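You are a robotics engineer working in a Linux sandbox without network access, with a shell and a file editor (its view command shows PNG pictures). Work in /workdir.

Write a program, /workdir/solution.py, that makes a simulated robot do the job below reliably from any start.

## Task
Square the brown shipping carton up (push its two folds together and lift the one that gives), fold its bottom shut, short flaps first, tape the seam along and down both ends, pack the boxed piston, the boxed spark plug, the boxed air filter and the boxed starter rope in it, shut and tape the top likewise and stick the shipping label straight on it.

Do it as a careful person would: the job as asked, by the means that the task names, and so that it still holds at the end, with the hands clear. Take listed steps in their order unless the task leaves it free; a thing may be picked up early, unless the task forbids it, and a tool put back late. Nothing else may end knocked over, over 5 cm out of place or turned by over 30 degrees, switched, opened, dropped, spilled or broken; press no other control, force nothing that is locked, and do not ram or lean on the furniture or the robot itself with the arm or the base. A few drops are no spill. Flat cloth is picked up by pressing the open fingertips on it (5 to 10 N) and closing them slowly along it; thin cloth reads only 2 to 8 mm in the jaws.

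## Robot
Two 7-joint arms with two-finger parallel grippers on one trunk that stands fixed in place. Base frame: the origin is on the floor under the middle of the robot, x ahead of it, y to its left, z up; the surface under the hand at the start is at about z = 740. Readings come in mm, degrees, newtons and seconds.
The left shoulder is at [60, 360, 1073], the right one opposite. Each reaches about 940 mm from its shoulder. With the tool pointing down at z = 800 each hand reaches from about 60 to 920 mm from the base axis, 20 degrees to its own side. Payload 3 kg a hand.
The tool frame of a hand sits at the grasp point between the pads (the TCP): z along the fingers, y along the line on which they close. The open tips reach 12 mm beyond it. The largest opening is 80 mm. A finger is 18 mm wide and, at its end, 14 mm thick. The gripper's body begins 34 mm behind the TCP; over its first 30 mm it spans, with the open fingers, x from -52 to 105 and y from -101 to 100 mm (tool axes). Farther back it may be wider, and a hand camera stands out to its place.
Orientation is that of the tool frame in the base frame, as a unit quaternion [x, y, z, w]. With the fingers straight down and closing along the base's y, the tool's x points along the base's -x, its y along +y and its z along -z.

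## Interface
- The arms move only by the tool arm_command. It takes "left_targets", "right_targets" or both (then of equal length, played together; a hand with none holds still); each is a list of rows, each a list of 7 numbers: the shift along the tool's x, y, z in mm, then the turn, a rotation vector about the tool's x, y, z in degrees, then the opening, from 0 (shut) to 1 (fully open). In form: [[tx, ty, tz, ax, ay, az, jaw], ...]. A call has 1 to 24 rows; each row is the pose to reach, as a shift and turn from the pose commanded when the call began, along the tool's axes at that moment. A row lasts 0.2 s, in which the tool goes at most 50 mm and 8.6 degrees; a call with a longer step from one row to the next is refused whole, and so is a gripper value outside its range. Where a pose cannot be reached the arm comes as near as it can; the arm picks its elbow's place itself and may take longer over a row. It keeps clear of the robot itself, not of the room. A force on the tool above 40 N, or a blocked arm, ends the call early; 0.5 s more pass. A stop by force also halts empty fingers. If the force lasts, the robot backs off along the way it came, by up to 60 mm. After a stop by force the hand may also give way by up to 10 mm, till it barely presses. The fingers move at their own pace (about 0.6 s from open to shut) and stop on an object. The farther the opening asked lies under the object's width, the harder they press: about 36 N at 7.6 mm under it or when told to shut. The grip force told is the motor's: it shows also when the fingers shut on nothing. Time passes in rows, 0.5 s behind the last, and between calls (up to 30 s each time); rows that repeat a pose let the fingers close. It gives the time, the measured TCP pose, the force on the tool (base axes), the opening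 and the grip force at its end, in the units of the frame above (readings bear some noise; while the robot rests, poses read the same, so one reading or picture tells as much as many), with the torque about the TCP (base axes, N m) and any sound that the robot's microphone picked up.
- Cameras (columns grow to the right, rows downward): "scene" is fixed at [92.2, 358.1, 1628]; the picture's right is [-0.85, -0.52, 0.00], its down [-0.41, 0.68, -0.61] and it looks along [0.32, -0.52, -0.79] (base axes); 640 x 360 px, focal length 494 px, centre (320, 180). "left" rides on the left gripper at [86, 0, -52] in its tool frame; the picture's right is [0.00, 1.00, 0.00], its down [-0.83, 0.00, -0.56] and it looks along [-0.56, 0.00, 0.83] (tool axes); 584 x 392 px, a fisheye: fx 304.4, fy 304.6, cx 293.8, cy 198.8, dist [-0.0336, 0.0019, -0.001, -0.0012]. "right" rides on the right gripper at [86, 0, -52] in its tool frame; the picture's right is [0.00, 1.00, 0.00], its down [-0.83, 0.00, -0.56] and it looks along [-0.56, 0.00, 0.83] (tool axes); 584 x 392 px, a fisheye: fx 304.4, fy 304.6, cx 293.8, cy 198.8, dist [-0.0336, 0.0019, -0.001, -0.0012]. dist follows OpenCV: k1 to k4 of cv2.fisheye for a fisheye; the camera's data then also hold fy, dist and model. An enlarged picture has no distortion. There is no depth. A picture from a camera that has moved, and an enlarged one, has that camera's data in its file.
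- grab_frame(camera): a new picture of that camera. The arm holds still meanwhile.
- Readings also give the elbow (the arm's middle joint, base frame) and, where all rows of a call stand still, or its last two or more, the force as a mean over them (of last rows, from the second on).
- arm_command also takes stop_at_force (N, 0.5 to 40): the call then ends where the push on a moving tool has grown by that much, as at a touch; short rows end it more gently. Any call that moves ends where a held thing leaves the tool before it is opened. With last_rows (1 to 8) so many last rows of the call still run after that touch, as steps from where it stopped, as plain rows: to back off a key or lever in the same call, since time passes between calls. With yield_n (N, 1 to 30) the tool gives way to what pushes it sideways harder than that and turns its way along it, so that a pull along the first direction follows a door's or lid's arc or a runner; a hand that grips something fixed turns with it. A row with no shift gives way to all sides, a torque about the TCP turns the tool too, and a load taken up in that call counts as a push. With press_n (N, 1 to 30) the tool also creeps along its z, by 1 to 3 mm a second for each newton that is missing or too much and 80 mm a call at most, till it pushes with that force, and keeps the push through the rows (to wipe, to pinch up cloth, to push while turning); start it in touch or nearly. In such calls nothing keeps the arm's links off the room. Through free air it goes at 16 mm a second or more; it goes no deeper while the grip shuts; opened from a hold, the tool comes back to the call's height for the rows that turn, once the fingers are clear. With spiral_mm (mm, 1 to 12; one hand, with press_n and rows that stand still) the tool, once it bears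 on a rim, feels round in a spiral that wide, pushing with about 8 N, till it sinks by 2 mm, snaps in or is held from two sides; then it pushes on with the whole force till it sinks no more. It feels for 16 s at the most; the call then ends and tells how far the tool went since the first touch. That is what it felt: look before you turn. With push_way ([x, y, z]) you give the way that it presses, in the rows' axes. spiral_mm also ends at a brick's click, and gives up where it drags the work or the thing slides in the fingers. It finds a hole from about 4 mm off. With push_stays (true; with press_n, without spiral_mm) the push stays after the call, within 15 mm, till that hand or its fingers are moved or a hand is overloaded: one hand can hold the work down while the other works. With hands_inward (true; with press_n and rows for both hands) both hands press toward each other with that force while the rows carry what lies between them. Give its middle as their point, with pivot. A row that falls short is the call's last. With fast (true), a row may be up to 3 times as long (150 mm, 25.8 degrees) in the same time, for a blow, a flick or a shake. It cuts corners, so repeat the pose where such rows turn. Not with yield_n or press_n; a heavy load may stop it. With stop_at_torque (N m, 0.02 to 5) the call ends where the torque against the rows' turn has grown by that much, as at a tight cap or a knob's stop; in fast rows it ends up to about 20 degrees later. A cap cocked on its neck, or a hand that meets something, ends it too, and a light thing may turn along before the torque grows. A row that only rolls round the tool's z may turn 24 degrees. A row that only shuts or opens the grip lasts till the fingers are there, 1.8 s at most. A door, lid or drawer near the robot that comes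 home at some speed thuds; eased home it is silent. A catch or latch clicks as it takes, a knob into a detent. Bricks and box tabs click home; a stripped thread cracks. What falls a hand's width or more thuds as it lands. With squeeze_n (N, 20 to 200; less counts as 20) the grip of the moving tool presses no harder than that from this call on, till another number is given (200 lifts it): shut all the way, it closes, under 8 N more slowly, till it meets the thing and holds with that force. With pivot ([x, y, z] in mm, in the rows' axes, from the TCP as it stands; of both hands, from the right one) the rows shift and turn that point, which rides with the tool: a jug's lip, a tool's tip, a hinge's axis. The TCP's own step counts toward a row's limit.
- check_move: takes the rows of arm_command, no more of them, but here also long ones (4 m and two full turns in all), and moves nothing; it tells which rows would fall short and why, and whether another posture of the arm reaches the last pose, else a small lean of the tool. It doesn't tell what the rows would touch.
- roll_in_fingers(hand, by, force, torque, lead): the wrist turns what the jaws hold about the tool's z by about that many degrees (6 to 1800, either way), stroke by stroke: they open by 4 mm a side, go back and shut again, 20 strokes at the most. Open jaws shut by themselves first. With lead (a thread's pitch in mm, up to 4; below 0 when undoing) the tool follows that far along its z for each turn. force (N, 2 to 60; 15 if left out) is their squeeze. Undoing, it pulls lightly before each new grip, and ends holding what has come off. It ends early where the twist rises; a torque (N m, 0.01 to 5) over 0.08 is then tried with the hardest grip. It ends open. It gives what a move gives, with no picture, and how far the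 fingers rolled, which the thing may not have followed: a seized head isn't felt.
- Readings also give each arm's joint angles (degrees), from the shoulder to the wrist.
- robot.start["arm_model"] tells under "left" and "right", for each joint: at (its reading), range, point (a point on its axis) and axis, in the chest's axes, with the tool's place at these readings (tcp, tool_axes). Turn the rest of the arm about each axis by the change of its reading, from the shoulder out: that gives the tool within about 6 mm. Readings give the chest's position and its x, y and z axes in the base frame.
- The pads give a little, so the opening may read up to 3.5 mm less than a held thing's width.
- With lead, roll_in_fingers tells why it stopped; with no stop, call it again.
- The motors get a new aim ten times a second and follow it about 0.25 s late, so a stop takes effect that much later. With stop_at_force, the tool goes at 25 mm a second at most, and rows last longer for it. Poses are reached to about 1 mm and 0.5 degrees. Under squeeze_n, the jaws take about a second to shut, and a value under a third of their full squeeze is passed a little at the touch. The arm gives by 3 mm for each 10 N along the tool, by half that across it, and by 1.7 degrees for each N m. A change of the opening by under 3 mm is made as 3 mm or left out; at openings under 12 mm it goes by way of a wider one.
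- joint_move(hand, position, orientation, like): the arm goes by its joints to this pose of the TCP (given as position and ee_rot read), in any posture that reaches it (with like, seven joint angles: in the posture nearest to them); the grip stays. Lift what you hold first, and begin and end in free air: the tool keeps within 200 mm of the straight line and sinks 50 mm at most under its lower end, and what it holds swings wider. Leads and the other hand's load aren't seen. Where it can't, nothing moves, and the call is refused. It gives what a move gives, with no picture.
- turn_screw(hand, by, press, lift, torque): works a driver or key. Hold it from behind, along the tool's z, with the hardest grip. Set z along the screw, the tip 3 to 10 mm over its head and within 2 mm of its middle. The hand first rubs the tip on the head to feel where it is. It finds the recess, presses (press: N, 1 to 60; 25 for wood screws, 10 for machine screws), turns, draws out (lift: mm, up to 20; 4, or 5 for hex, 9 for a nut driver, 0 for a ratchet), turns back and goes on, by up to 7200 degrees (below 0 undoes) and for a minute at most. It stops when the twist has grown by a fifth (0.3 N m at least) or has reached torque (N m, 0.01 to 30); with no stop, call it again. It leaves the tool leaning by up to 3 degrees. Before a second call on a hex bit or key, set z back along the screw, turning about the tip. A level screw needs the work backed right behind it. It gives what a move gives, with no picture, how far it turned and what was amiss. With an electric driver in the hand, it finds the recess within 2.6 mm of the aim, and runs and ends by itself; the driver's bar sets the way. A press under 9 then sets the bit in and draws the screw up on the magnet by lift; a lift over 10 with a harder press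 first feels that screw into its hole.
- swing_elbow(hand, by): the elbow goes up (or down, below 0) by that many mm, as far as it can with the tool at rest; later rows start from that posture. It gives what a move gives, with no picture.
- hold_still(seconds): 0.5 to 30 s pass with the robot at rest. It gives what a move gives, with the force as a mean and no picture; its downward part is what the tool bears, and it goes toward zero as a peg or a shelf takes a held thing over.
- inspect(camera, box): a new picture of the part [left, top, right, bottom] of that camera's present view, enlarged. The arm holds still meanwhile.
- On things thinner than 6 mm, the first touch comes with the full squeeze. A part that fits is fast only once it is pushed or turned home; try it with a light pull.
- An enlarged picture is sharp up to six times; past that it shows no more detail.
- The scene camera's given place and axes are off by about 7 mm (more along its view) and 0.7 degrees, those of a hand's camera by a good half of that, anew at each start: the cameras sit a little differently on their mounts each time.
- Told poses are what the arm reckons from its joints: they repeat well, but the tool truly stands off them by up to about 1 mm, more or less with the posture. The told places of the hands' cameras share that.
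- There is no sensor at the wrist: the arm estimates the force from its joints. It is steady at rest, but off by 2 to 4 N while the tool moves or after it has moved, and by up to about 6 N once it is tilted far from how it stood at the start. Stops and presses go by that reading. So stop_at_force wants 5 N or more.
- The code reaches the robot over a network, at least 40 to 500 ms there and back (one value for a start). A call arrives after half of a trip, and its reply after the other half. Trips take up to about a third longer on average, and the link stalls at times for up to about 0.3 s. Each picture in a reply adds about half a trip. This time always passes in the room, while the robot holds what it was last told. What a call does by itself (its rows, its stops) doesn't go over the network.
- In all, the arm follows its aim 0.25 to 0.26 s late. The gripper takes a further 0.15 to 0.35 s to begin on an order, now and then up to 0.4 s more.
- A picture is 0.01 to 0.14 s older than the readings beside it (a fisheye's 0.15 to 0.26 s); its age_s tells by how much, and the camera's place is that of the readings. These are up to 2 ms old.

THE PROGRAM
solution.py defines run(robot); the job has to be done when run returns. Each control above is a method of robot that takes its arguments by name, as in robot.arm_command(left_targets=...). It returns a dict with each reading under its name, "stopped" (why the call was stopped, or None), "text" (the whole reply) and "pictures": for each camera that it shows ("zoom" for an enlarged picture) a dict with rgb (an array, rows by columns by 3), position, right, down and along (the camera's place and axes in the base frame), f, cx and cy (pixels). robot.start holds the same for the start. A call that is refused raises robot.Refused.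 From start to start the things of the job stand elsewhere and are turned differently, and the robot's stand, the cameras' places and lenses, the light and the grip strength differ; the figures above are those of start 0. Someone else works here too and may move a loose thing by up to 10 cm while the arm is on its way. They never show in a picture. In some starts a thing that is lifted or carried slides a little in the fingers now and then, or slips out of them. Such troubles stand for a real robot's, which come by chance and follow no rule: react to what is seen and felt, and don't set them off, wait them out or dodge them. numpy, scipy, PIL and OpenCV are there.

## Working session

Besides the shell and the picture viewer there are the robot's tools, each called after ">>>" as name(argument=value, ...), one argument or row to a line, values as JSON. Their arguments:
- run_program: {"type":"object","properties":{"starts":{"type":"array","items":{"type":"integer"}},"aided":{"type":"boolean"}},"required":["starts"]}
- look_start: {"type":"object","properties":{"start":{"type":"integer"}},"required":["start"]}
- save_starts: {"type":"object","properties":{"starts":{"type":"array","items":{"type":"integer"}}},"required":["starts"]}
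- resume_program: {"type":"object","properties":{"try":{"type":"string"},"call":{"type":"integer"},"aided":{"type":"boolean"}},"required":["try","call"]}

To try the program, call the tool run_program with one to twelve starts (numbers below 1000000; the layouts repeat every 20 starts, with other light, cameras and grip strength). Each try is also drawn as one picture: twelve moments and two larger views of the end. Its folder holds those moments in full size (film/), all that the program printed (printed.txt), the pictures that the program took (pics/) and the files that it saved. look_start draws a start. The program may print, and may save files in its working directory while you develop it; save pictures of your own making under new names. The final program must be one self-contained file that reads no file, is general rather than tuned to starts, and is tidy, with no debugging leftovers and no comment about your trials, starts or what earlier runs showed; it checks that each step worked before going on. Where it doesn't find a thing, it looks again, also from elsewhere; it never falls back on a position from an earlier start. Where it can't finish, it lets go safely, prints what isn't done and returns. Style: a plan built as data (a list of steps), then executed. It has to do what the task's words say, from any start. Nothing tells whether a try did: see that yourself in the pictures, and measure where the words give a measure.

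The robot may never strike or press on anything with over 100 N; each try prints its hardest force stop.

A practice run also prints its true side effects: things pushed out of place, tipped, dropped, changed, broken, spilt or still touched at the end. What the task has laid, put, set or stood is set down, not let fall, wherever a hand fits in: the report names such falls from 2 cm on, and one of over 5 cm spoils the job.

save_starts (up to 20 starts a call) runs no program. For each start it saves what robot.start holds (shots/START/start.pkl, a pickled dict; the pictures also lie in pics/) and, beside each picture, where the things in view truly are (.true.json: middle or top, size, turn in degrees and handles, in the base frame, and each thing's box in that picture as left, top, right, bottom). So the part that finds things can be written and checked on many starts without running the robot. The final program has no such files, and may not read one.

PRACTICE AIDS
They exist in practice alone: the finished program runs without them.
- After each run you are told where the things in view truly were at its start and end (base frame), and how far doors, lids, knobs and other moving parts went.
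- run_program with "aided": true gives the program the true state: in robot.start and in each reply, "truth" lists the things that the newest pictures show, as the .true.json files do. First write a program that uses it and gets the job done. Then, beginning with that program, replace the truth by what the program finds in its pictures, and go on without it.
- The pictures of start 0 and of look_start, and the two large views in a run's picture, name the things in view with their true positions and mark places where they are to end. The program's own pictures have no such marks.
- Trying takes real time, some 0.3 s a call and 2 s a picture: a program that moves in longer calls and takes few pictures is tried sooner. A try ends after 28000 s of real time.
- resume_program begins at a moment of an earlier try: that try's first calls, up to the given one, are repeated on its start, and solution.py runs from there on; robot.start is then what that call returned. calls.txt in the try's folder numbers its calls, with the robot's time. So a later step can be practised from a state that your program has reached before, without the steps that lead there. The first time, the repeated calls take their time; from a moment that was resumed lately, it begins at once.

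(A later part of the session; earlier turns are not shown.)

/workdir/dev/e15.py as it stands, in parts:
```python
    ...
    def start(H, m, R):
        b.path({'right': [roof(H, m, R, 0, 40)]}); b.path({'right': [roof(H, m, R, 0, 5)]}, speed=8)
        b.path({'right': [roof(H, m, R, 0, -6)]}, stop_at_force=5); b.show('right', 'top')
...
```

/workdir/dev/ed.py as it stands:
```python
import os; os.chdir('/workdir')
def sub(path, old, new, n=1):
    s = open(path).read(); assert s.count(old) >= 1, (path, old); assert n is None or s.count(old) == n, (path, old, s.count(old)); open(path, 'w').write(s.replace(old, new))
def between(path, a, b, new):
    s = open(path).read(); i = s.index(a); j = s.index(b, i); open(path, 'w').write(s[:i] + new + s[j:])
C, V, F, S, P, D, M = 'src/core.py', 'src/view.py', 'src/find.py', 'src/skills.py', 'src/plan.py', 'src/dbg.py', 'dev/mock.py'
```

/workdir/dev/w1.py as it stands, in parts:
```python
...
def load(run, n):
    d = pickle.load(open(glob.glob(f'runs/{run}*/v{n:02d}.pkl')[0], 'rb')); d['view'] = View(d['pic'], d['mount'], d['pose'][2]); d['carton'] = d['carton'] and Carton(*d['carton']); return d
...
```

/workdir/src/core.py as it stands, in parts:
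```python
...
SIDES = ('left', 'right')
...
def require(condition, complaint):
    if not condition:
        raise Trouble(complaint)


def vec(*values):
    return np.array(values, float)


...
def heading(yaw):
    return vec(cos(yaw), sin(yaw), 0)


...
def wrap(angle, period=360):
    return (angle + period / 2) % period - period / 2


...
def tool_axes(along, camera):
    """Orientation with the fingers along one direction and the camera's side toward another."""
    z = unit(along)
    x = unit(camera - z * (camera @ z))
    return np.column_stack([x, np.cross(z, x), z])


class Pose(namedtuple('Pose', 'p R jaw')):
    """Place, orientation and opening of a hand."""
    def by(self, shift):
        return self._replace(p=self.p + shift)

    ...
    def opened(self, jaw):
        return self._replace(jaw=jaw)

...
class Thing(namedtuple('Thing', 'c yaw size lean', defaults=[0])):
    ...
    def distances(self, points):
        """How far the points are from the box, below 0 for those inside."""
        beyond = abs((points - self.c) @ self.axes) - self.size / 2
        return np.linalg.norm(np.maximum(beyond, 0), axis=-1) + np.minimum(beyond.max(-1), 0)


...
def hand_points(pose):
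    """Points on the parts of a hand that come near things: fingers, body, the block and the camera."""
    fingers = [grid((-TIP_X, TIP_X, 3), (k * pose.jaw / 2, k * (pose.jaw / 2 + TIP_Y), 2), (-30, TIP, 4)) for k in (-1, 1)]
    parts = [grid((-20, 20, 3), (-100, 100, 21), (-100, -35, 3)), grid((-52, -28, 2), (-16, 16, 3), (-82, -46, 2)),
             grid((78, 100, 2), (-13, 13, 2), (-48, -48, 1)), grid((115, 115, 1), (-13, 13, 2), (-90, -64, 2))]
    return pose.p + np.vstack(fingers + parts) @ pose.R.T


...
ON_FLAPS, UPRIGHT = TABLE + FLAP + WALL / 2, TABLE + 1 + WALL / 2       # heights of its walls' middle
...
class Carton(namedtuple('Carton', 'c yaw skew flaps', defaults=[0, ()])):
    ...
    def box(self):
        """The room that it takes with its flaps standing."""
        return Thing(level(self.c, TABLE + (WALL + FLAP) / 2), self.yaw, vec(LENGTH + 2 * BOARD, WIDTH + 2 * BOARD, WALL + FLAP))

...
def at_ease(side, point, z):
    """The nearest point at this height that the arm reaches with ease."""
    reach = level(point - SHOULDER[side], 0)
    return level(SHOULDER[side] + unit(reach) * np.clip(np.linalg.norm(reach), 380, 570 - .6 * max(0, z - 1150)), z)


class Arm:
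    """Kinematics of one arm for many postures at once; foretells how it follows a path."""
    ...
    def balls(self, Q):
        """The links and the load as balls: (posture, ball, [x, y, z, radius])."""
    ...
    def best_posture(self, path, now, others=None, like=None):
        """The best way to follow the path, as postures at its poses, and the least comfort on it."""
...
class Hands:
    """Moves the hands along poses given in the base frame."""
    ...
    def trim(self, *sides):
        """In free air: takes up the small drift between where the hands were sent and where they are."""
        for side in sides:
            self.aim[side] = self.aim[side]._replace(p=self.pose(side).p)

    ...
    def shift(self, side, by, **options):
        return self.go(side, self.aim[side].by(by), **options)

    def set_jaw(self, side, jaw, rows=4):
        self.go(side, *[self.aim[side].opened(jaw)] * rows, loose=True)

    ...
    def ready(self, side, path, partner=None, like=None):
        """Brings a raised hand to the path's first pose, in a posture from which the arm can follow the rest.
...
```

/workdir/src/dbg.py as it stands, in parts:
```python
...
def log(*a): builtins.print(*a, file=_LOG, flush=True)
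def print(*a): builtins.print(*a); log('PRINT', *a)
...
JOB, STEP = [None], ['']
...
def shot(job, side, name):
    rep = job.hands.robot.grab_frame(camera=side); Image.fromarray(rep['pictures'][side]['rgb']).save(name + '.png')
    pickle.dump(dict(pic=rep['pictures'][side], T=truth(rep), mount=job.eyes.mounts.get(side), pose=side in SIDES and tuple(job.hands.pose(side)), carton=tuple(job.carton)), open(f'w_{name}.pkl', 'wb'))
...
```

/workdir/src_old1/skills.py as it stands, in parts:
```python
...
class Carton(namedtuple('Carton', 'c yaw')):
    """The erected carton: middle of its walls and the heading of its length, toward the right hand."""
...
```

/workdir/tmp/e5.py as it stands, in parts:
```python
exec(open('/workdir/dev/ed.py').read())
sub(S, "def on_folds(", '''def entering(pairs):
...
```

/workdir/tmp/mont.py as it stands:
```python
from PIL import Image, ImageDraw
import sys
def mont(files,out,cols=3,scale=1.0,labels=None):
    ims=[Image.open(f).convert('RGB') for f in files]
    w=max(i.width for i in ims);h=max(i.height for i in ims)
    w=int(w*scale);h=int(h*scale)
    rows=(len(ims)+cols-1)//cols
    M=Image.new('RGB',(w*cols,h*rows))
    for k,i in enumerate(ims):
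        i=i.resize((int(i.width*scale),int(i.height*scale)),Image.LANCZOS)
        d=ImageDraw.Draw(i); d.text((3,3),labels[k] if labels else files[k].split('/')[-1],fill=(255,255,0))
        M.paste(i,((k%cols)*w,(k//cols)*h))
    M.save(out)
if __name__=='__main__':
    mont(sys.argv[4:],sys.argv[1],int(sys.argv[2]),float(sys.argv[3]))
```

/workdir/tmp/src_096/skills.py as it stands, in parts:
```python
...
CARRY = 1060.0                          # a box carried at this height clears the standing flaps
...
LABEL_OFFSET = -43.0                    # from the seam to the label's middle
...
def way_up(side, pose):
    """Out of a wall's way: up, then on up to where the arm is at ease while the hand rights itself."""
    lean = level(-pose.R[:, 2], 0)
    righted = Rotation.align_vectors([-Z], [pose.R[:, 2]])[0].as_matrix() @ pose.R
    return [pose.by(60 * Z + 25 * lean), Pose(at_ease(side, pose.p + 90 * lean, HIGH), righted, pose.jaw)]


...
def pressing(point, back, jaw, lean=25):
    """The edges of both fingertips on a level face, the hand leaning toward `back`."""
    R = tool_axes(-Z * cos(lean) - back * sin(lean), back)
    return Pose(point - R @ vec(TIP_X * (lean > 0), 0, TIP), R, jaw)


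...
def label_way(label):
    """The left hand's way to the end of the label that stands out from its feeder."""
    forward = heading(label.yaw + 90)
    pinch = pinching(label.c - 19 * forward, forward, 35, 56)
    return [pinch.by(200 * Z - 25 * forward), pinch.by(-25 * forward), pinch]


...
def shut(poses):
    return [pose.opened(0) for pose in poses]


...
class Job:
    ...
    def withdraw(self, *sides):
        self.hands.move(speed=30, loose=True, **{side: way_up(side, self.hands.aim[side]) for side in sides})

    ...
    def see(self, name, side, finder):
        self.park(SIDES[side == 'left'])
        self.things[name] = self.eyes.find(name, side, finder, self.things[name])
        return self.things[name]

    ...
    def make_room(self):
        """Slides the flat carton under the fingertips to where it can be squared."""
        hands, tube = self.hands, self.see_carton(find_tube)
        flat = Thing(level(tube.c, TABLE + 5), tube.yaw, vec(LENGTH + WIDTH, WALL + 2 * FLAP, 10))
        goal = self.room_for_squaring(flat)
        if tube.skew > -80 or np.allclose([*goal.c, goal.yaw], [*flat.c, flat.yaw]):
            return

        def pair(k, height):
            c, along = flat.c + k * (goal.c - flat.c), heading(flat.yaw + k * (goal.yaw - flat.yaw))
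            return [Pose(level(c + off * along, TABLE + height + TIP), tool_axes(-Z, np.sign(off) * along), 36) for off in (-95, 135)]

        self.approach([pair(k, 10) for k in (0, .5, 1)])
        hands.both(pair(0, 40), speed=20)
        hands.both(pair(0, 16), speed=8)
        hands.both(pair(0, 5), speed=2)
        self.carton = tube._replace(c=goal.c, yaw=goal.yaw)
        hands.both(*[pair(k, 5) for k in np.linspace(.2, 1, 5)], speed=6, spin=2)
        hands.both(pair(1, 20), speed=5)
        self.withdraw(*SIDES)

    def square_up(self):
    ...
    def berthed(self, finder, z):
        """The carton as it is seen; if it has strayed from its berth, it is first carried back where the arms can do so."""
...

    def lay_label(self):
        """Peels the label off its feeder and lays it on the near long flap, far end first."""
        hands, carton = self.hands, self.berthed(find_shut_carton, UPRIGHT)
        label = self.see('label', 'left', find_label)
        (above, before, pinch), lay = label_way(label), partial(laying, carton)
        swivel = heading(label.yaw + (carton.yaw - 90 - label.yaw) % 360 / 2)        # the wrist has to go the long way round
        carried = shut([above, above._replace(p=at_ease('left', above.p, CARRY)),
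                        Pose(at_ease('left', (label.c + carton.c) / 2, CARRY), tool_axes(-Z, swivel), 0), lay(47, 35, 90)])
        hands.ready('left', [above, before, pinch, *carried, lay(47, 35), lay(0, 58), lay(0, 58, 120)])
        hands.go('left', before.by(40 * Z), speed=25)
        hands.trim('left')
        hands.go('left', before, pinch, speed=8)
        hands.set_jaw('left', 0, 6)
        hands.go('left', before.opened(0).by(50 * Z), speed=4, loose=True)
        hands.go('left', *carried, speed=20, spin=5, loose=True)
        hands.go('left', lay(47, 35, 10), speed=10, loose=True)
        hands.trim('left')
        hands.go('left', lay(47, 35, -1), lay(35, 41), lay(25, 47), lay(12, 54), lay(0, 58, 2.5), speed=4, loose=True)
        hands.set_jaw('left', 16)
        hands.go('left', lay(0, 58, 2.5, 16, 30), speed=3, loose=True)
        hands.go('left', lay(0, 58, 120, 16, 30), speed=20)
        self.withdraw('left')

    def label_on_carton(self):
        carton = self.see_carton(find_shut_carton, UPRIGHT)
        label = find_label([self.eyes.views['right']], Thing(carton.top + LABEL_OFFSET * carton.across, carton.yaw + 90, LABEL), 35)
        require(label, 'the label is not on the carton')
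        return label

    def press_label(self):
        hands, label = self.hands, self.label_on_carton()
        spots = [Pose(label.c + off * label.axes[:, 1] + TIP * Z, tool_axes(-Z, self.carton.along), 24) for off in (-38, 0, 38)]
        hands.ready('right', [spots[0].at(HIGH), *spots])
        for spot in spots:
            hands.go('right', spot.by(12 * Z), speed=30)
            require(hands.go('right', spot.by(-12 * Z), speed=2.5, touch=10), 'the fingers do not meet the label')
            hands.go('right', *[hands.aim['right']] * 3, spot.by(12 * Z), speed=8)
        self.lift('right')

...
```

View /workdir/tmp/a.png

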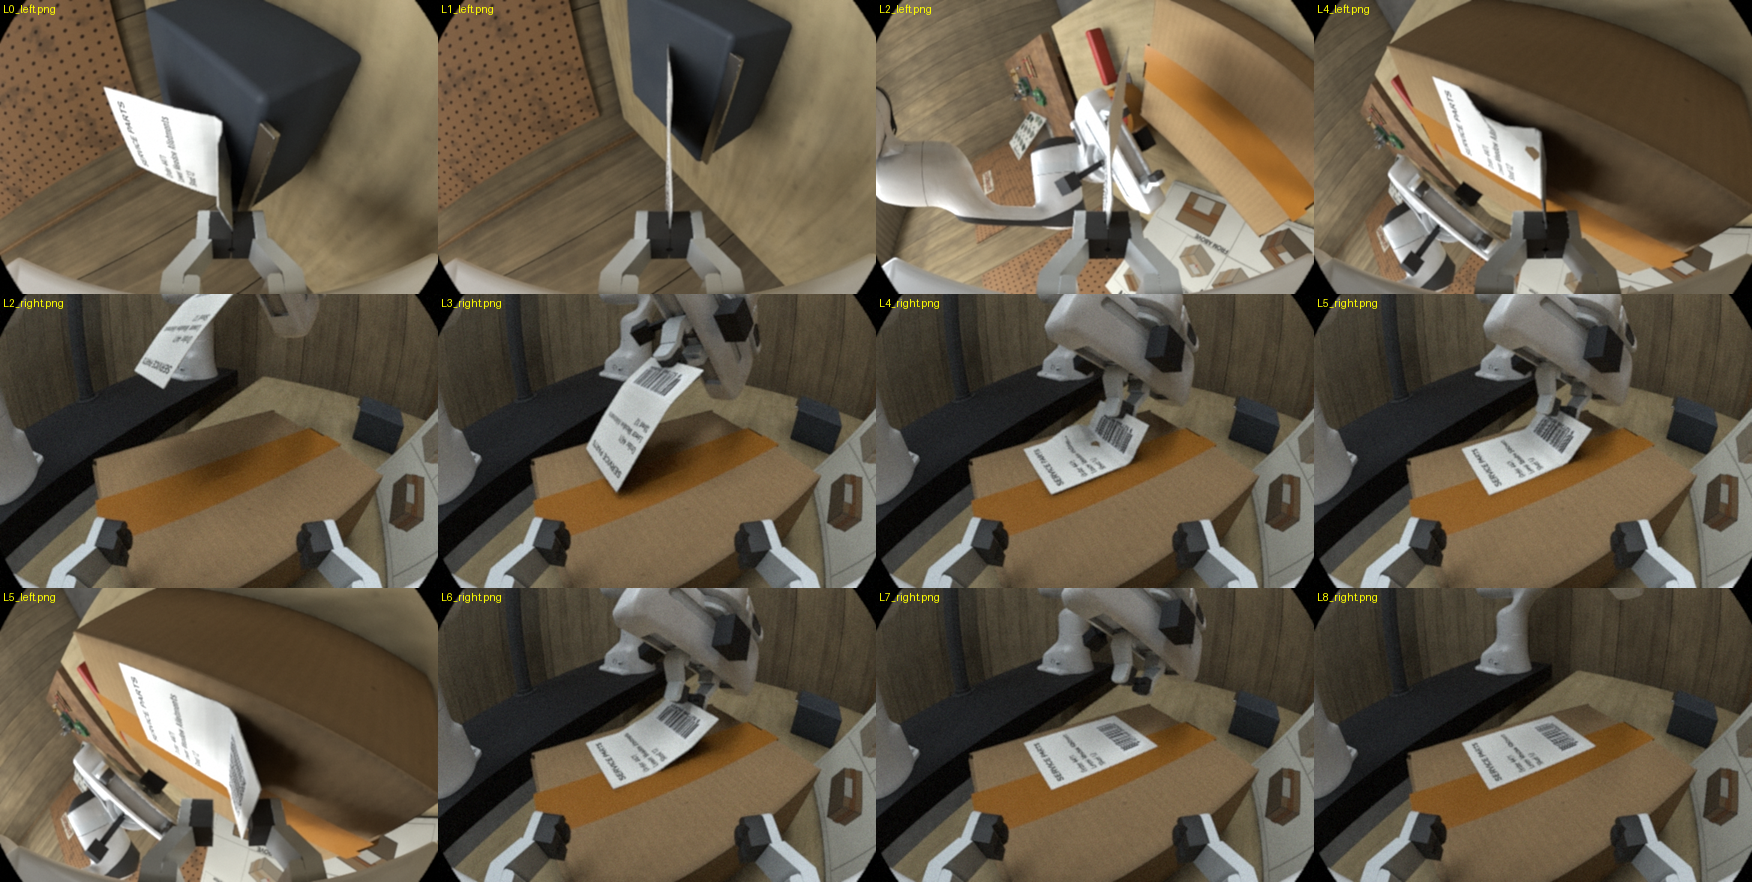

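```bash
cd /workdir; grep -h "berth" tmp/mall.txt | grep -o "berth\[[^]]*\]" | sort | uniq -c; sed -n 335,353p src/skills.py; sed -n 464,481p src/skills.py; cat > tmp/t1.py <<'E'
import pickle
for f in ('core','view','find','skills','plan'): exec(open(f'/workdir/src/{f}.py').read())
np.set_printoptions(precision=0, suppress=True, linewidth=200)
st=pickle.load(open('/workdir/shots/0/start.pkl','rb')); R=Arm(st,'right'); Lf=Arm(st,'left')
for cx,cy,yaw in ((483,-201,240),(505,-185,234),(430,-200,247),(560,-170,234)):
    c=Carton(vec(cx,cy,792),yaw); lay=partial(laying,c)
    q=Lf.best_posture([lay(47,35,90),lay(0,58,2.5)],Lf.at,like=vec(55,15,-10,118,90,40,-45))[0][-1]; B=Lf.balls(q[None])[0]
    for swing in (0,25,50):
      for lean in (25,35,45):
        back=heading(yaw+swing)
        p=pressing(c.top+LABEL_OFFSET*c.across+42*c.along,back,16,lean)
        path=[*way_up('right',p)[::-1],p]
        tr,m=R.best_posture(path,R.at,[B]*3)
        b=R.balls(tr[-1:])[0]; ap=(cdist(b[:,:3],B[:,:3])-B[:,3]-b[:,3:]).min()
        top=c.box._replace(c=c.c,size=vec(247,177,109))
        print(cx,cy,yaw,swing,lean,'m',round(m),'apart',round(ap),'hand',round(cdist(hand_points(p),hand_points(lay(0,58,2.5,16))).min()),'carton',round(top.distances(hand_points(p)[48:]).min()),tr[-1])
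E
python3 tmp/t1.py
```

```text
      1 berth[ 452. -200.]
      5 berth[ 475. -200.]
      1 berth[ 498. -155.]
      3 berth[ 498. -200.]
      9 berth[ 515. -190.]
      1 berth[ 532. -180.]
    def check_found(self):
        require(self.things.keys() == {*BOXES, *PARTS, 'leaflet'}, 'not all things are found')

    def choose_berth(self):
        """Where the carton is worked on: within easy reach, and with room for the hands at both its ends and at the gun and the label."""
        x, y, yaw = (np.interp(self.edge, (230, 330, 430), values) for values in ((452, 498, 532), (-200, -200, -180), (250, 241, 236)))
        easiest, clutter = Carton(vec(x, y, UPRIGHT), yaw), self.clutter()
        gun, label = self.lost.get('tape gun', self.things['tape gun']), self.things['label']
        fetching = np.vstack([hand_points(gun_way(gun)[-1]), hand_points(label_way(label)[1])])

        def merit(place):
            hands = [hand_points(pose) for pose in TURNING_OVER.poses(place.c, place.yaw, 180, 118, -36)]
            room = min(clearance(clutter, np.vstack(hands)), clearance(clutter, place.box.points()) - 20, clearance([place.box], fetching))
            return min(room, 15) - np.linalg.norm(place.c - easiest.c) / 10

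        self.berth = max((easiest._replace(c=easiest.c + vec(x, y, 0)) for x in (-15, 0, 15) for y in range(-45, 76, 15)), key=merit)

    # ------------------------------------------------------------ squaring

    def berthed(self, finder, z):
        """The carton as it is seen; if it has strayed from its berth, it is first carried back where the arms can do so."""
        carton, goal = self.see_carton(finder, z), self.berth._replace(c=level(self.berth.c, z))
        if np.linalg.norm(carton.c - goal.c) > 35 or abs(wrap(carton.yaw - goal.yaw)) > 9:
            stages = [(at.c + lift * Z, at.yaw, 0, 43) for at, lift in ((carton, 0), (carton, 15), (goal, 15), (goal, 8), (goal, -1))]
            ease, clasp = max((min(map(self.hands.ease, SIDES, entering(clasp.route(stages)))), clasp) for clasp in (SHIFTING, SHIFTING._replace(lead=25)))
            if ease > 0:
                self.transport(clasp, stages)
                self.carton = goal._replace(flaps=carton.flaps)
        return self.see_carton(finder, z)

    def check_standing(self, z):
        require(abs(self.carton.c[2] - z) < 5, 'the carton has not been turned')
        carton = self.see_carton(find_carton, z)
        require(gapes(self.eyes.views['right'], carton), 'the carton is not open at the top')

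    # ------------------------------------------------------------ flaps

483 -201 240 0 25 m -2 apart 1 hand 4 carton 26 [  71.    0.  -44.  158.   86.   13. -116.]
483 -201 240 0 35 m 5 apart 12 hand 16 carton 14 [  56.   -1.  -34.  157.  106.   21. -139.]
483 -201 240 0 45 m 8 apart 26 hand 29 carton 10 [  -2.   -1.   19.  160.  114.   33. -152.]
483 -201 240 25 25 m -3 apart -1 hand 6 carton 20 [  43.   -0.  -22.  157.   63.   25. -123.]
483 -201 240 25 35 m 5 apart 13 hand 19 carton 10 [  44.    0.  -29.  156.   76.   34. -138.]
483 -201 240 25 45 m 14 apart 28 hand 32 carton -4 [  36.    2.  -26.  156.   82.   45. -148.]
483 -201 240 50 25 m -3 apart 0 hand 4 carton 16 [  31.    1.  -14.  153.   46.   36. -134.]
483 -201 240 50 35 m 5 apart 12 hand 14 carton -3 [  28.    4.  -16.  151.   54.   46. -144.]
483 -201 240 50 45 m 13 apart 27 hand 30 carton -22 [  25.    8.  -19.  148.   59.   57. -151.]
505 -185 234 0 25 m -2 apart 1 hand 4 carton 26 [  37.    4.   -6.  153.   90.   10. -111.]
505 -185 234 0 35 m 5 apart 12 hand 16 carton 14 [  25.    3.    1.  152.  114.   17. -139.]
505 -185 234 0 45 m 11 apart 26 hand 29 carton 10 [ -21.    3.   41.  155.  126.   27. -155.]
505 -185 234 25 25 m -3 apart -1 hand 6 carton 20 [  43.    3.  -18.  153.   68.   23. -119.]
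505 -185 234 25 35 m 5 apart 13 hand 19 carton 10 [  48.    4.  -29.  153.   83.   31. -136.]
505 -185 234 25 45 m 14 apart 28 hand 32 carton -4 [  51.    5.  -37.  153.   92.   43. -147.]
505 -185 234 50 25 m -3 apart 0 hand 4 carton 16 [  30.    4.  -11.  150.   51.   34. -129.]
505 -185 234 50 35 m 5 apart 12 hand 14 carton -3 [  30.    6.  -15.  148.   60.   44. -140.]
505 -185 234 50 45 m 13 apart 27 hand 30 carton -22 [  26.    9.  -17.  146.   66.   54. -148.]
430 -200 247 0 25 m -2 apart 1 hand 4 carton 26 [  93.  -17.  -66.  168.   70.    1. -112.]
430 -200 247 0 35 m 2 apart 12 hand 16 carton 14 [ -10.   -9.   34.  166.  102.   28. -139.]
430 -200 247 0 45 m 0 apart 26 hand 29 carton 10 [  17.   -7.   -2.  167.  108.   35. -153.]
430 -200 247 25 25 m -3 apart -1 hand 6 carton 20 [  48.   -8.  -27.  165.   58.   24. -125.]
430 -200 247 25 35 m 5 apart 13 hand 19 carton 10 [  50.   -7.  -34.  164.   69.   32. -140.]
430 -200 247 25 45 m 10 apart 28 hand 32 carton -4 [ -28.   -4.   37.  162.   78.   48. -152.]
430 -200 247 50 25 m -3 apart 0 hand 4 carton 16 [  34.   -5.  -16.  161.   43.   36. -137.]
430 -200 247 50 35 m 5 apart 12 hand 14 carton -3 [  31.   -2.  -19.  158.   49.   46. -147.]
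430 -200 247 50 45 m 13 apart 27 hand 30 carton -22 [  27.    3.  -20.  154.   54.   57. -154.]
560 -170 234 0 25 m -2 apart 1 hand 4 carton 26 [  38.   10.  -10.  145.   80.   12. -102.]
560 -170 234 0 35 m 5 apart 12 hand 16 carton 14 [  44.   10.  -19.  144.  106.   19. -130.]
560 -170 234 0 45 m 13 apart 26 hand 29 carton 10 [  17.    9.    4.  145.  121.   26. -149.]
560 -170 234 25 25 m -3 apart -1 hand 6 carton 20 [  29.   10.   -6.  144.   62.   25. -114.]
560 -170 234 25 35 m 5 apart 13 hand 19 carton 10 [  32.   10.  -13.  143.   79.   33. -131.]
560 -170 234 25 45 m 14 apart 28 hand 32 carton -4 [  31.   11.  -17.  144.   89.   43. -143.]
560 -170 234 50 25 m -3 apart 0 hand 4 carton 16 [  23.   11.   -5.  140.   47.   37. -126.]
560 -170 234 50 35 m 5 apart 12 hand 14 carton -3 [  20.   13.   -6.  138.   57.   45. -136.]
560 -170 234 50 45 m 13 apart 27 hand 30 carton -22 [  19.   16.   -9.  136.   64.   55. -145.]
```

```bash
cd /workdir; cat > tmp/t1.py <<'E'
import pickle
for f in ('core','view','find','skills','plan'): exec(open(f'/workdir/src/{f}.py').read())
np.set_printoptions(precision=0, suppress=True, linewidth=200)
st=pickle.load(open('/workdir/shots/0/start.pkl','rb')); R=Arm(st,'right'); Lf=Arm(st,'left')
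c=Carton(vec(483,-201,792),240); lay=partial(laying,c); top=c.box._replace(c=c.c,size=vec(247,177,109))
for slope in (0,6,12,19,25,35,47):
    print(slope,[(t,round(top.distances(hand_points(lay(slope,t,0,16))[48:]).min()),round(top.distances(hand_points(lay(slope,t,0,16))[:48]).min())) for t in (30,35,40,45,50,54,58)])
for cx,cy,yaw in ((483,-201,240),(440,-200,250),(540,-170,234)):
  c=Carton(vec(cx,cy,792),yaw); lay=partial(laying,c);top=c.box._replace(c=c.c,size=vec(247,177,109))
  for slope,tilt in ((12,47),(19,42)):
    q=Lf.best_posture([lay(47,35,90),lay(slope,tilt)],Lf.at,like=vec(55,15,-10,118,90,40,-45))[0][-1]; B=Lf.balls(q[None])[0]
    for swing in (0,25,40):
      for lean in (25,32):
        back=heading(yaw+swing)
        p=pressing(c.top+LABEL_OFFSET*c.across+42*c.along,back,16,lean)
        path=[*way_up('right',p)[::-1],p]
        tr,m=R.best_posture(path,R.at,[B]*3)
        b=R.balls(tr[-1:])[0]; ap=(cdist(b[:,:3],B[:,:3])-B[:,3]-b[:,3:]).min()
        print(cx,cy,yaw,'|',slope,tilt,'|',swing,lean,'m',round(m),'apart',round(ap),'hand',round(cdist(hand_points(p),hand_points(lay(slope,tilt,0,16))).min()),'carton',round(top.distances(hand_points(p)[48:]).min()),tr[-1])
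E
python3 tmp/t1.py
```

```text
0 [(30, -17, -9), (35, -11, -7), (40, -10, -4), (45, -7, -2), (50, -5, 1), (54, 1, 3), (58, 5, 5)]
6 [(30, -12, -1), (35, -10, 1), (40, -8, 4), (45, -6, 6), (50, 2, 9), (54, 4, 11), (58, 11, 13)]
12 [(30, -12, 7), (35, -10, 9), (40, -7, 12), (45, 0, 14), (50, 4, 17), (54, 11, 19), (58, 17, 21)]
19 [(30, -11, 16), (35, -8, 18), (40, -5, 21), (45, 3, 23), (50, 9, 25), (54, 16, 27), (58, 24, 29)]
25 [(30, -10, 23), (35, -7, 25), (40, -2, 28), (45, 4, 30), (50, 14, 33), (54, 22, 35), (58, 30, 37)]
35 [(30, -10, 34), (35, -4, 37), (40, 5, 39), (45, 15, 42), (50, 25, 44), (54, 33, 46), (58, 41, 48)]
47 [(30, -1, 46), (35, 8, 49), (40, 17, 51), (45, 27, 54), (50, 37, 56), (54, 45, 58), (58, 53, 60)]
483 -201 240 | 12 47 | 0 25 m 8 apart 24 hand 27 carton 26 [  43.    0.  -15.  158.   86.   13. -116.]
483 -201 240 | 12 47 | 0 32 m 10 apart 32 hand 35 carton 17 [ -25.   -1.   49.  157.  101.   19. -133.]
483 -201 240 | 12 47 | 25 25 m 8 apart 23 hand 29 carton 20 [  43.   -0.  -22.  157.   63.   25. -123.]
483 -201 240 | 12 47 | 25 32 m 14 apart 32 hand 40 carton 13 [  21.   -0.   -4.  157.   73.   31. -134.]
483 -201 240 | 12 47 | 40 25 m 8 apart 24 hand 29 carton 16 [  34.    1.  -16.  155.   53.   32. -129.]
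483 -201 240 | 12 47 | 40 32 m 14 apart 32 hand 37 carton 3 [  35.    2.  -21.  154.   60.   38. -138.]
483 -201 240 | 19 42 | 0 25 m 10 apart 34 hand 37 carton 26 [   2.    0.   26.  158.   86.   13. -116.]
483 -201 240 | 19 42 | 0 32 m 10 apart 42 hand 46 carton 17 [ -25.   -1.   49.  157.  101.   19. -133.]
483 -201 240 | 19 42 | 25 25 m 12 apart 33 hand 34 carton 20 [  43.   -0.  -22.  157.   63.   25. -123.]
483 -201 240 | 19 42 | 25 32 m 16 apart 42 hand 43 carton 13 [ -28.   -0.   45.  157.   73.   31. -134.]
483 -201 240 | 19 42 | 40 25 m 12 apart 34 hand 34 carton 16 [  34.    1.  -16.  155.   53.   32. -129.]
483 -201 240 | 19 42 | 40 32 m 18 apart 42 hand 42 carton 3 [  35.    2.  -21.  154.   60.   38. -138.]
440 -200 250 | 12 47 | 0 25 m 7 apart 24 hand 27 carton 26 [ -40.  -14.   67.  164.   88.   29. -123.]
440 -200 250 | 12 47 | 0 32 m 5 apart 32 hand 35 carton 17 [ -20.   -8.   43.  164.   94.   28. -135.]
440 -200 250 | 12 47 | 25 25 m 8 apart 23 hand 29 carton 20 [  42.   -6.  -22.  163.   56.   27. -127.]
440 -200 250 | 12 47 | 25 32 m 12 apart 32 hand 40 carton 13 [ -29.   -6.   46.  161.   69.   39. -140.]
440 -200 250 | 12 47 | 40 25 m 8 apart 24 hand 29 carton 16 [  35.   -4.  -18.  161.   46.   34. -134.]
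440 -200 250 | 12 47 | 40 32 m 14 apart 32 hand 37 carton 3 [  32.   -3.  -19.  159.   52.   41. -142.]
440 -200 250 | 19 42 | 0 25 m 7 apart 34 hand 37 carton 26 [ -40.  -14.   67.  164.   88.   29. -123.]
440 -200 250 | 19 42 | 0 32 m 5 apart 42 hand 46 carton 17 [ -20.   -8.   43.  164.   94.   28. -135.]
440 -200 250 | 19 42 | 25 25 m 12 apart 33 hand 34 carton 20 [ -31.   -8.   52.  162.   65.   34. -133.]
440 -200 250 | 19 42 | 25 32 m 12 apart 42 hand 43 carton 13 [ -29.   -6.   46.  161.   69.   39. -140.]
440 -200 250 | 19 42 | 40 25 m 12 apart 34 hand 34 carton 16 [  35.   -4.  -18.  161.   46.   34. -134.]
440 -200 250 | 19 42 | 40 32 m 16 apart 42 hand 42 carton 3 [ -28.   -3.   41.  158.   55.   43. -144.]
540 -170 234 | 12 47 | 0 25 m 7 apart 24 hand 27 carton 26 [  30.    8.    0.  147.   82.   10. -104.]
540 -170 234 | 12 47 | 0 32 m 14 apart 32 hand 35 carton 17 [ -74.   61.   72.  148. -105.   26.   28.]
540 -170 234 | 12 47 | 25 25 m 8 apart 23 hand 29 carton 20 [  34.    8.  -10.  147.   65.   24. -115.]
540 -170 234 | 12 47 | 25 32 m 14 apart 32 hand 40 carton 13 [  37.    8.  -15.  147.   77.   29. -128.]
540 -170 234 | 12 47 | 40 25 m 8 apart 24 hand 29 carton 16 [  28.    8.   -8.  145.   55.   31. -122.]
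540 -170 234 | 12 47 | 40 32 m 14 apart 32 hand 37 carton 3 [  30.    9.  -12.  144.   64.   37. -132.]
540 -170 234 | 19 42 | 0 25 m 12 apart 34 hand 37 carton 26 [-70.  55.  74. 147. -93.  29.  24.]
540 -170 234 | 19 42 | 0 32 m 14 apart 42 hand 46 carton 17 [ -74.   61.   72.  148. -105.   26.   28.]
540 -170 234 | 19 42 | 25 25 m 12 apart 33 hand 34 carton 20 [  34.    8.  -10.  147.   65.   24. -115.]
540 -170 234 | 19 42 | 25 32 m 18 apart 42 hand 43 carton 13 [  37.    8.  -15.  147.   77.   29. -128.]
540 -170 234 | 19 42 | 40 25 m 12 apart 34 hand 34 carton 16 [  28.    8.   -8.  145.   55.   31. -122.]
540 -170 234 | 19 42 | 40 32 m 18 apart 42 hand 42 carton 3 [  30.    9.  -12.  144.   64.   37. -132.]
```

```bash
cd /workdir; python3 - <<'E'
exec(open('/workdir/dev/ed.py').read())
between(S, "    def lay_label(self):", "    def label_on_carton(self):", '''    def press(self, spot):
        self.hands.go('right', spot.by(12 * Z), speed=20)
        require(self.hands.go('right', spot.by(-12 * Z), speed=2.5, touch=10), 'the fingers do not meet the label')

    def lay_label(self):
        """Peels the label off its feeder and lays it on the near long flap.

        The right hand holds its far end down while the left one draws away from the glue.
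        """
        hands, carton = self.hands, self.berthed(find_shut_carton, UPRIGHT)
        label = self.see('label', 'left', find_label)
        (above, before, pinch), lay = label_way(label), partial(laying, carton)
        pin = pressing(carton.top + LABEL_OFFSET * carton.across + 42 * carton.along, heading(carton.yaw + 25), 16, 32)
        swivel = heading(label.yaw + (carton.yaw - 90 - label.yaw) % 360 / 2)        # the wrist has to go the long way round
        carried = shut([above, above._replace(p=at_ease('left', above.p, CARRY)),
                        Pose(at_ease('left', (label.c + carton.c) / 2, CARRY), tool_axes(-Z, swivel), 0), lay(47, 35, 90)])
        hands.ready('left', [above, before, pinch, *carried, lay(47, 35), lay(12, 53), lay(12, 53, 110)])
        hands.go('left', before.by(40 * Z), speed=25)
        hands.trim('left')
        hands.go('left', before, pinch, speed=8)
        hands.set_jaw('left', 0, 6)
        hands.go('left', before.opened(0).by(50 * Z), speed=4, loose=True)
        hands.go('left', *carried, speed=20, spin=5, loose=True)
        hands.go('left', lay(47, 35, 10), speed=10, loose=True)
        hands.trim('left')
        hands.go('left', lay(47, 35, -1), lay(35, 42), lay(25, 48), lay(12, 53), speed=4, loose=True)
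        hands.ready('right', [*way_up('right', pin)[::-1], pin])
        hands.go('right', way_up('right', pin)[0], speed=30)
        self.press(pin)
        hands.set_jaw('left', 16)
        hands.go('left', lay(12, 53, 0, 16, 35), speed=3, loose=True)
        hands.go('left', lay(12, 53, 110, 16, 35), speed=20)
        self.withdraw('left')
        self.withdraw('right')

''')
sub(S, """            hands.go('right', spot.by(12 * Z), speed=30)
            require(hands.go('right', spot.by(-12 * Z), speed=2.5, touch=10), 'the fingers do not meet the label')
""", """            self.press(spot)
""")
E
cat > tmp/x6.py <<'E'
def L(job, tag, sides=('right',)):
    for s in sides: shot(job, s, f'L{tag}_{s}')
    t = job.hands.robot.T.get('shipping label'); c = job.carton
    log('  L', tag, t and ((np.array([c.along, c.across, Z]) @ (vec(*t['centre']) - c.top)).round(1), round(wrap(t['yaw'] - c.yaw - 90, 180), 1), t['tilt']))
_go = Hands.go; NL = [0]
def go(self, side, *a, **k):
    r = _go(self, side, *a, **k)
    if self.aim['left'].p[2] < 1050 and self.aim['right'].p[2] < 1000: NL[0] += 1; L(JOB[0], NL[0], SIDES)
    return r
Hands.go = go
E
src/mk 096_start800 20 -x tmp/x6.py; sed -n 1,12p dev/mall
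```

```text
resume 096_start800 511
ok 1905 lines
#!/bin/bash
cd /workdir; export OMP_NUM_THREADS=1 OPENBLAS_NUM_THREADS=1
(python3 dev/mock.py 0 1 2 3 4 5 6 7 8 9 > tmp/m1 2>&1 &  python3 dev/mock.py 10 11 12 13 14 15 16 17 18 19 > tmp/m2 2>&1; wait); cat tmp/m1 tmp/m2 | cut -c1-${1:-260}
```

>>> resume_program(
  try="096_start800",
  call=511,
  aided=true,
)

```text
start 800: the program ran to its end; ended at 1148 s after 67 calls; force stops 0; side effects: none; picture: runs/099_start800/film.png
truly, at the start (base frame, mm): brown shipping carton middle [420.0, -132.0, 742.0], turned -89.0 degrees; boxed piston middle [419.0, 200.0, 768.0], turned -29.0 degrees; brown shipping carton inside top [375.0, -134.0, 828.0], turned -89.0 degrees; boxed spark plug middle [392.0, 298.0, 753.0], turned 90.0 degrees; boxed air filter middle [530.0, 92.0, 757.0], turned 147.0 degrees; boxed starter rope middle [361.0, 101.0, 755.0], turned -157.0 degrees; shipping label middle [646.0, 185.0, 815.0], turned -99.0 degrees; carton leaflet middle [779.0, -184.0, 873.0], turned -82.0 degrees; label feeder middle [672.0, 181.0, 777.0], turned -99.0 degrees; brown shipping carton back top flap middle [518.0, -300.0, 752.0], turned to 0.0 degrees (shut 90.0, open 0.0); brown shipping carton front top flap middle [514.0, -130.0, 742.0], turned to 0.0 degrees (shut 90.0, open 0.0); brown shipping carton left top flap middle [509.0, -95.0, 749.0], turned to 0.0 degrees (shut 90.0, open 0.0); brown shipping carton back wall middle [424.0, -302.0, 752.0], turned to 178.0 degrees (shut 90.0, open 0.0); brown shipping carton left wall middle [419.0, -97.0, 749.0], turned to 2.0 degrees (shut 90.0, open 0.0); red tape gun middle [494.0, -506.0, 769.0], turned 2.0 degrees; brown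 shipping carton back bottom flap middle [330.0, -305.0, 752.0], turned to 0.0 degrees (shut 90.0, open 0.0)
truly, at the end (base frame, mm): brown shipping carton middle [556.0, -242.0, 792.0], turned -121.0 degrees; shipping label middle [444.0, -180.0, 845.0], turned 149.0 degrees; red tape gun middle [502.0, -509.0, 769.0], turned 2.0 degrees; brown shipping carton right top flap middle [438.0, -267.0, 838.0], turned to 91.0 degrees (shut 90.0, open 0.0); brown shipping carton right wall middle [417.0, -305.0, 792.0], turned to 87.8 degrees (shut 90.0, open 0.0); brown shipping carton front top flap middle [519.0, -220.0, 843.0], turned to 90.2 degrees (shut 90.0, open 0.0); brown shipping carton back top flap middle [441.0, -180.0, 843.0], turned to 90.1 degrees (shut 90.0, open 0.0); label feeder middle [672.0, 181.0, 777.0], turned -99.0 degrees
truly, parts that move: brown shipping carton back top flap turns from 90 (shut) to 0 (open) degrees: 0 at the start, 0 to 90.3 on the way, 90.1 at the end; brown shipping carton front top flap turns from 90 (shut) to 0 (open) degrees: 0 at the start, 0 to 90.2 on the way, 90.2 at the end; brown shipping carton left top flap turns from 90 (shut) to 0 (open) degrees: 0 at the start, 0 to 90.3 on the way, 89.9 at the end; brown shipping carton back wall turns from 90 (shut) to 0 (open) degrees: 178 at the start, 92.2 to 178 on the way, 92.2 at the end; brown shipping carton left wall turns from 90 (shut) to 0 (open) degrees: 2 at the start, 2 to 87.8 on the way, 87.8 at the end; brown shipping carton back bottom flap turns from 90 (shut) to 0 (open) degrees: 0 at the start, 0 to 90 on the way, 90 at the end; brown shipping carton right top flap turns from 90 (shut) to 0 (open) degrees: 91.1 at the start, 91 to 91.1 on the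 way, 91 at the end; brown shipping carton right wall turns from 90 (shut) to 0 (open) degrees: 87.8 at the start, 87.8 to 87.8 on the way, 87.8 at the end
Trying to lay the label on: out of reach.
A hand is hindered: out of reach.
A hand is hindered: out of reach.
done
```

```bash
cd /workdir; cat runs/099_start800/log.txt | cut -c1-200 | sed -n '12,70p'; cd runs/099_start800; python3 ../../tmp/mont.py ../../tmp/a.png 4 0.75 L{2,3,4,5}_left.png L{2,3,4,5}_right.png
```

```text
  . #13 lay_label+16 | l z836 d[-0.3 -0.1  1.2] F[1.6 0.2 1.9] w0.4 g25 T[ 33. -42. -18.] | ql [44,26,-21,130,-123,34,-122]
  . #14 lay_label+17 | l z884 d[ 0.1  0.4 -0.2] F[ 1.1  1.3 -4.2] w0.4 g25 T[ 10. -48. -25.] | ql [46,15,-22,137,-120,34,-129]
  . #17 lay_label+18 | l z1011 d[0.3 0.3 0. ] F[ 0.2  0.8 -3.7] w0.4 g25 T[-60.  18.  11.] | ql [57,14,-10,120,90,42,-44]
  . #18 lay_label+19 | l z931 d[ 0.2 -0.1 -0.1] F[-2.5  0.4 -2.5] w0.4 g25 T[-51. -10.  22.] | ql [55,22,-9,118,99,43,-55]
  . #19 lay_label+21 | l z889 d[ 0.2 -0.2 -0.1] F[ 0.   0.5 -1.7] w0.4 g25 T[-63.   9.   6.] | ql [60,26,-10,117,87,28,-49]
  . #20 ready+24 | l z889 d[ 0.1 -0.2  0.1] F[-0.4 -0.1 -2.9] w0.4 g25 T[-71.  17.   6.] | qr [12,-32,2,141,1,71,-70]
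  . #21 lay_label+23 | l z890 d[ 0.  -0.2  0.3] F[-0.9  2.1 -2.3] w0.4 g25 T[-76.  20.  -5.] | r z922 d[ 0.1 -0.1  0.5] F[-1.  -1.2  4.5] w15.5 | qr [33,-14,-19,161,53,32,-117]
   MOVED shipping label [646. 185. 815.] [439.0, -188.0, 868.0] 149.0 21
  L 1 (array([ 10.2, -43.6,  21.5]), np.float64(-0.4), 21)
  . #24 press+1 | l z889 d[ 0.1 -0.1  0.2] F[-1.1  0.9 -1.8] w0.4 g25 T[-72.  11.  -3.] | r z874 d[0.1 0.1 0.6] F[-0.7 -0.8  5.8] w15.5 | qr [37,-3,-20,158,70,30,-130]
  L 2 (array([ 10.2, -43.6,  21.5]), np.float64(-0.4), 21)
  . #27 press+2 | l z889 d[ 0.1 -0.2  0.1] F[-0.7  1.6 -2. ] w0.4 g25 T[-74.   6.   4.] | r z861 d[0. 0. 0.] F[-1.6  0.4  6.6] w15.5 | qr [37,0,-19,157,74,30,-134]
  L 3 (array([  9.7, -42.7,  21.5]), np.float64(-0.4), 24)
  . #30 lay_label+25 | l z889 d[ 0.  -0.3  0.2] F[-0.9  1.6 -2.3] w16.3 | r z861 d[ 0.   0.  -0.1] F[-1.7  0.5  5.5] w15.5 | ql [60,26,-10,117,87,28,-49]
  L 4 (array([  6.6, -43.4,  19.5]), np.float64(-1.4), 32)
  . #33 lay_label+26 | l z917 d[-0.  -0.6  0.1] F[-3.2  1.7 -4. ] w16.3 | r z861 d[ 0.   0.1 -0.1] F[-1.7  0.4  5. ] w15.5 | ql [59,22,-11,120,82,29,-46]
   MOVED shipping label [ 441. -185.  866.] [444.0, -180.0, 845.0] 149.0 0
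  L 5 (array([  0.8, -43.4,  -1.5]), np.float64(-0.4), 0)
   > #36 left hand out of reach, approached as far as the arm can: row 5 (row 5: the arm would meet the other arm; short by 5.0 mm and 0.0 degrees)
  . #36 lay_label+27 | l z1004 d[0. 0. 0.] F[-0.5  0.4 -4.6] w16.3 | r z861 d[ 0.   0.1 -0.1] F[-1.7  0.3  5.2] w15.5 | ql [61,12,-13,121,67,31,-30]
   @ ['lay_label', 'go', 'go', 'move', 'move']
PRINT Trying to lay the label on: out of reach.
   > #37 left hand out of reach, approached as far as the arm can: row 4 (row 4: the arm would meet the other arm; short by 5.0 mm and 0.0 degrees)
  . #37 back_off+4 | l z1004 d[0. 0. 0.] F[-0.5  0.3 -4.6] w36.3 | r z861 d[ 0.   0.1 -0.1] F[-1.7  0.5  5.3] w15.5 | ql [60,12,-13,121,67,31,-30]
PRINT A hand is hindered: out of reach.
   > #38 left hand out of reach, approached as far as the arm can: row 4 (row 4: the arm would meet the other arm; short by 5.0 mm and 0.0 degrees)
  . #38 back_off+4 | l z1004 d[0. 0. 0.] F[-0.6  0.3 -4.4] w56.2 | r z861 d[ 0.   0.1 -0.1] F[-1.8  0.4  5.4] w15.5 | ql [60,12,-13,121,67,31,-30]
PRINT A hand is hindered: out of reach.
  . #39 back_off+4 | l z1004 d[0.1 0.  0. ] F[-0.5  0.3 -4.7] w56.2 | r z871 d[-0.1 -0.4 -0.1] F[-1.6  0.2  2.3] w35.5 | qr [37,-2,-19,158,71,30,-131]
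  L 6 (array([  0.8, -43.4,  -1.5]), np.float64(-0.4), 0)
  . #42 back_off+5 | l z1004 d[ 0.  -0.1  0. ] F[ 0.4  0.1 -4.2] w56.2 | r z1015 d[ 0.2 -0.8  0. ] F[-0.8 -0.4  0.6] w35.5 | qr [26,-28,-13,159,36,43,-97]
  . #43 withdraw+1 | l z1004 d[-0.1  0.1  0.1] F[ 1.2 -0.8 -3.3] w56.2 | qr [12,-32,2,141,2,71,-70]
  . #44 back_off+4 | l z1014 d[ 0.  -0.1 -0.1] F[ 1.3  0.4 -4.8] w76.2 | ql [61,11,-13,121,65,31,-29]
  . #45 back_off+5 | l z1034 d[ 0.2 -0.1  0.1] F[-0.6  0.6 -5.4] w76.2 | ql [61,9,-14,121,62,32,-25]
  . #46 withdraw+1 | ql [60,2,-14,108,0,70,22]
  . #47 ready+24 | qr [-17,-27,-6,137,-3,70,-21]
   jm left [  2. -33.   6. 142.   4.  71.   6.] like [  2. -33.   6.]
  . #49 ready+24 | ql [2,-33,6,142,4,71,6]
  . #50 ready+24 | qr [-2,-2,18,97,8,112,17]
   v03 shut_carton .22,.86 [ 483.4 -201.1] 239.5 err [ 3.4 -0.8] 0.5 skew 1 [78. 81. 51. 50.] |  -121 90 bt=90 ft=90 lt=90 lw=88 rt=91 rw=88 0s
   v03 label .70,.96 [ 446.3 -180.2] 329.4 err [ 2.3 -0.2] 0.4 0s
== 21 press the label down [1120s] #52 real 95
   v03 label .70,.96 [ 446.3 -180.2] 329.4 err [ 2.3 -0.2] 0.4 0s
  . #53 ready+24 | qr [6,-30,14,139,7,71,-44]
  . #54 press+1 | r z870 d[ 0.4  0.2 -1. ] F[-1.2 -0.3  1.3] w23.7 | qr [5,-2,18,157,1,25,-39]
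  . #55 press+2 | r z858 d[0. 0. 0.] F[-1.1 -1.3  1.9] w23.7 | qr [4,0,17,157,0,23,-38]
  . #56 press_label+6 | r z870 d[-0.8  0.2 -0.4] F[-1.1 -1.1  0.5] w23.7 | qr [5,-2,18,157,2,25,-39]
  . #57 press+1 | r z871 d[-0.2  0.1  0. ] F[-0.2 -2.3  2.9] w23.7 | qr [6,2,19,152,-1,26,-34]
  . #58 press+2 | r z858 d[0. 0. 0.] F[-1.5 -3.2  3.5] w23.7 | qr [6,4,18,152,-3,24,-33]
  . #59 press_label+6 | r z871 d[-0.4 -0.3 -0.1] F[ 1.  -0.8  1. ] w23.7 | qr [6,2,19,152,-2,26,-33]
  . #60 press+1 | r z870 d[-0.6  0.1 -0.4] F[-0.6 -1.4  1.6] w23.7 | qr [8,7,19,146,-6,28,-28]
  . #61 press+2 | r z858 d[0. 0. 0.] F[-2.6 -0.6  4.5] w23.7 | qr [8,9,19,146,-7,26,-27]
  . #62 press_label+6 | r z871 d[-0.6  0.4  0.2] F[-1.3 -2.7  1.5] w23.7 | qr [7,7,20,146,-4,28,-29]
  . #63 lift+1 | qr [8,-19,17,129,6,69,-37]
  . #64 ready+24 | qr [0,-1,16,96,9,112,17]
   v04 shut_carton .22,.86 [ 483.2 -201.4] 239.9 err [ 3.2 -1.2] 0.9 skew 1 [78. 81. 51. 50.] |  -121 90 bt=90 ft=90 lt=90 lw=88 rt=91 rw=88 0s
   v04 label .69,.97 [ 446.1 -180. ] 329.6 err [ 2.1 -0. ] 0.6 0s
== 22 clear the hands [1145s] #66 real 110
  . #67 ready+24 | qr [-14,-28,-8,138,-4,70,-20]
```

View /workdir/tmp/a.png

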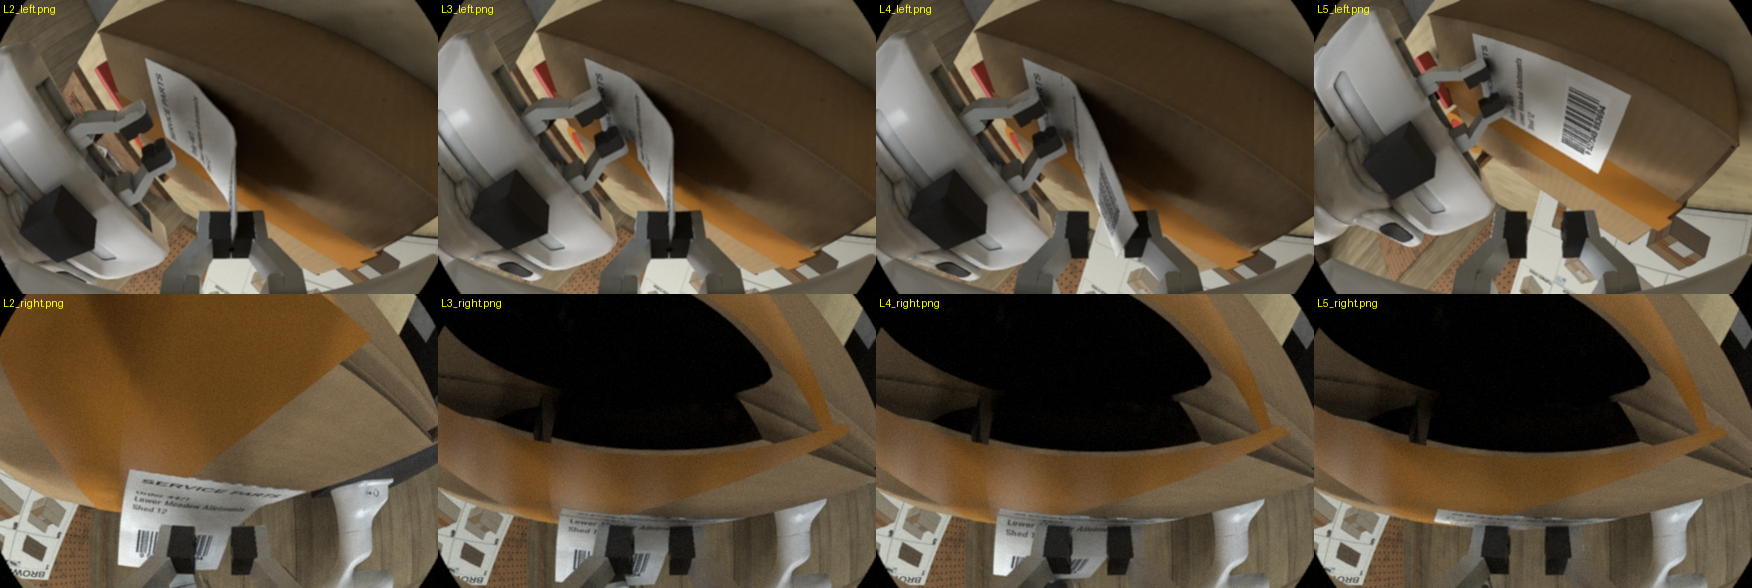

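```bash
cd /workdir; python3 - <<'E'
exec(open('/workdir/dev/ed.py').read())
sub(S, """        require(self.hands.go('right', spot.by(-12 * Z), speed=2.5, touch=10), 'the fingers do not meet the label')
""", """        require(self.hands.go('right', spot.by(-12 * Z), speed=2.5, touch=8), 'the fingers do not meet the label')
        self.hands.shift('right', -3 * Z, speed=1)
""")
sub(S, """        hands.go('left', lay(12, 53, 110, 16, 35), speed=20)
        self.withdraw('left')
        self.withdraw('right')
""", """        self.withdraw(*SIDES)
""")
sub(S, "lay(47, 35), lay(12, 53), lay(12, 53, 110)])", "lay(47, 35), lay(12, 53), *way_up('left', lay(12, 53))])")
sub(S, "heading(carton.yaw + 25), 16, 32)", "heading(carton.yaw + 20), 16, 32)")
sub(S, "            hands.go('right', *[hands.aim['right']] * 3, spot.by(12 * Z), speed=8)\n", "            hands.go('right', spot.by(12 * Z), speed=8)\n")
E
src/mk 096_start800 20; A=0 python3 dev/mock.py 0 2 | cut -c1-300
```

```text
resume 096_start800 511
ok 1893 lines
0 e280 t1018 c407 cpu26 [ 421. -218.]271>[30. 30.]271 L[82] berth[ 475. -200.] L[83]
2 e230 t1018 c406 cpu28 [ 413. -197.]279>[60.  0.]272 L[89, 63] berth[ 452. -200.] L[89]
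```

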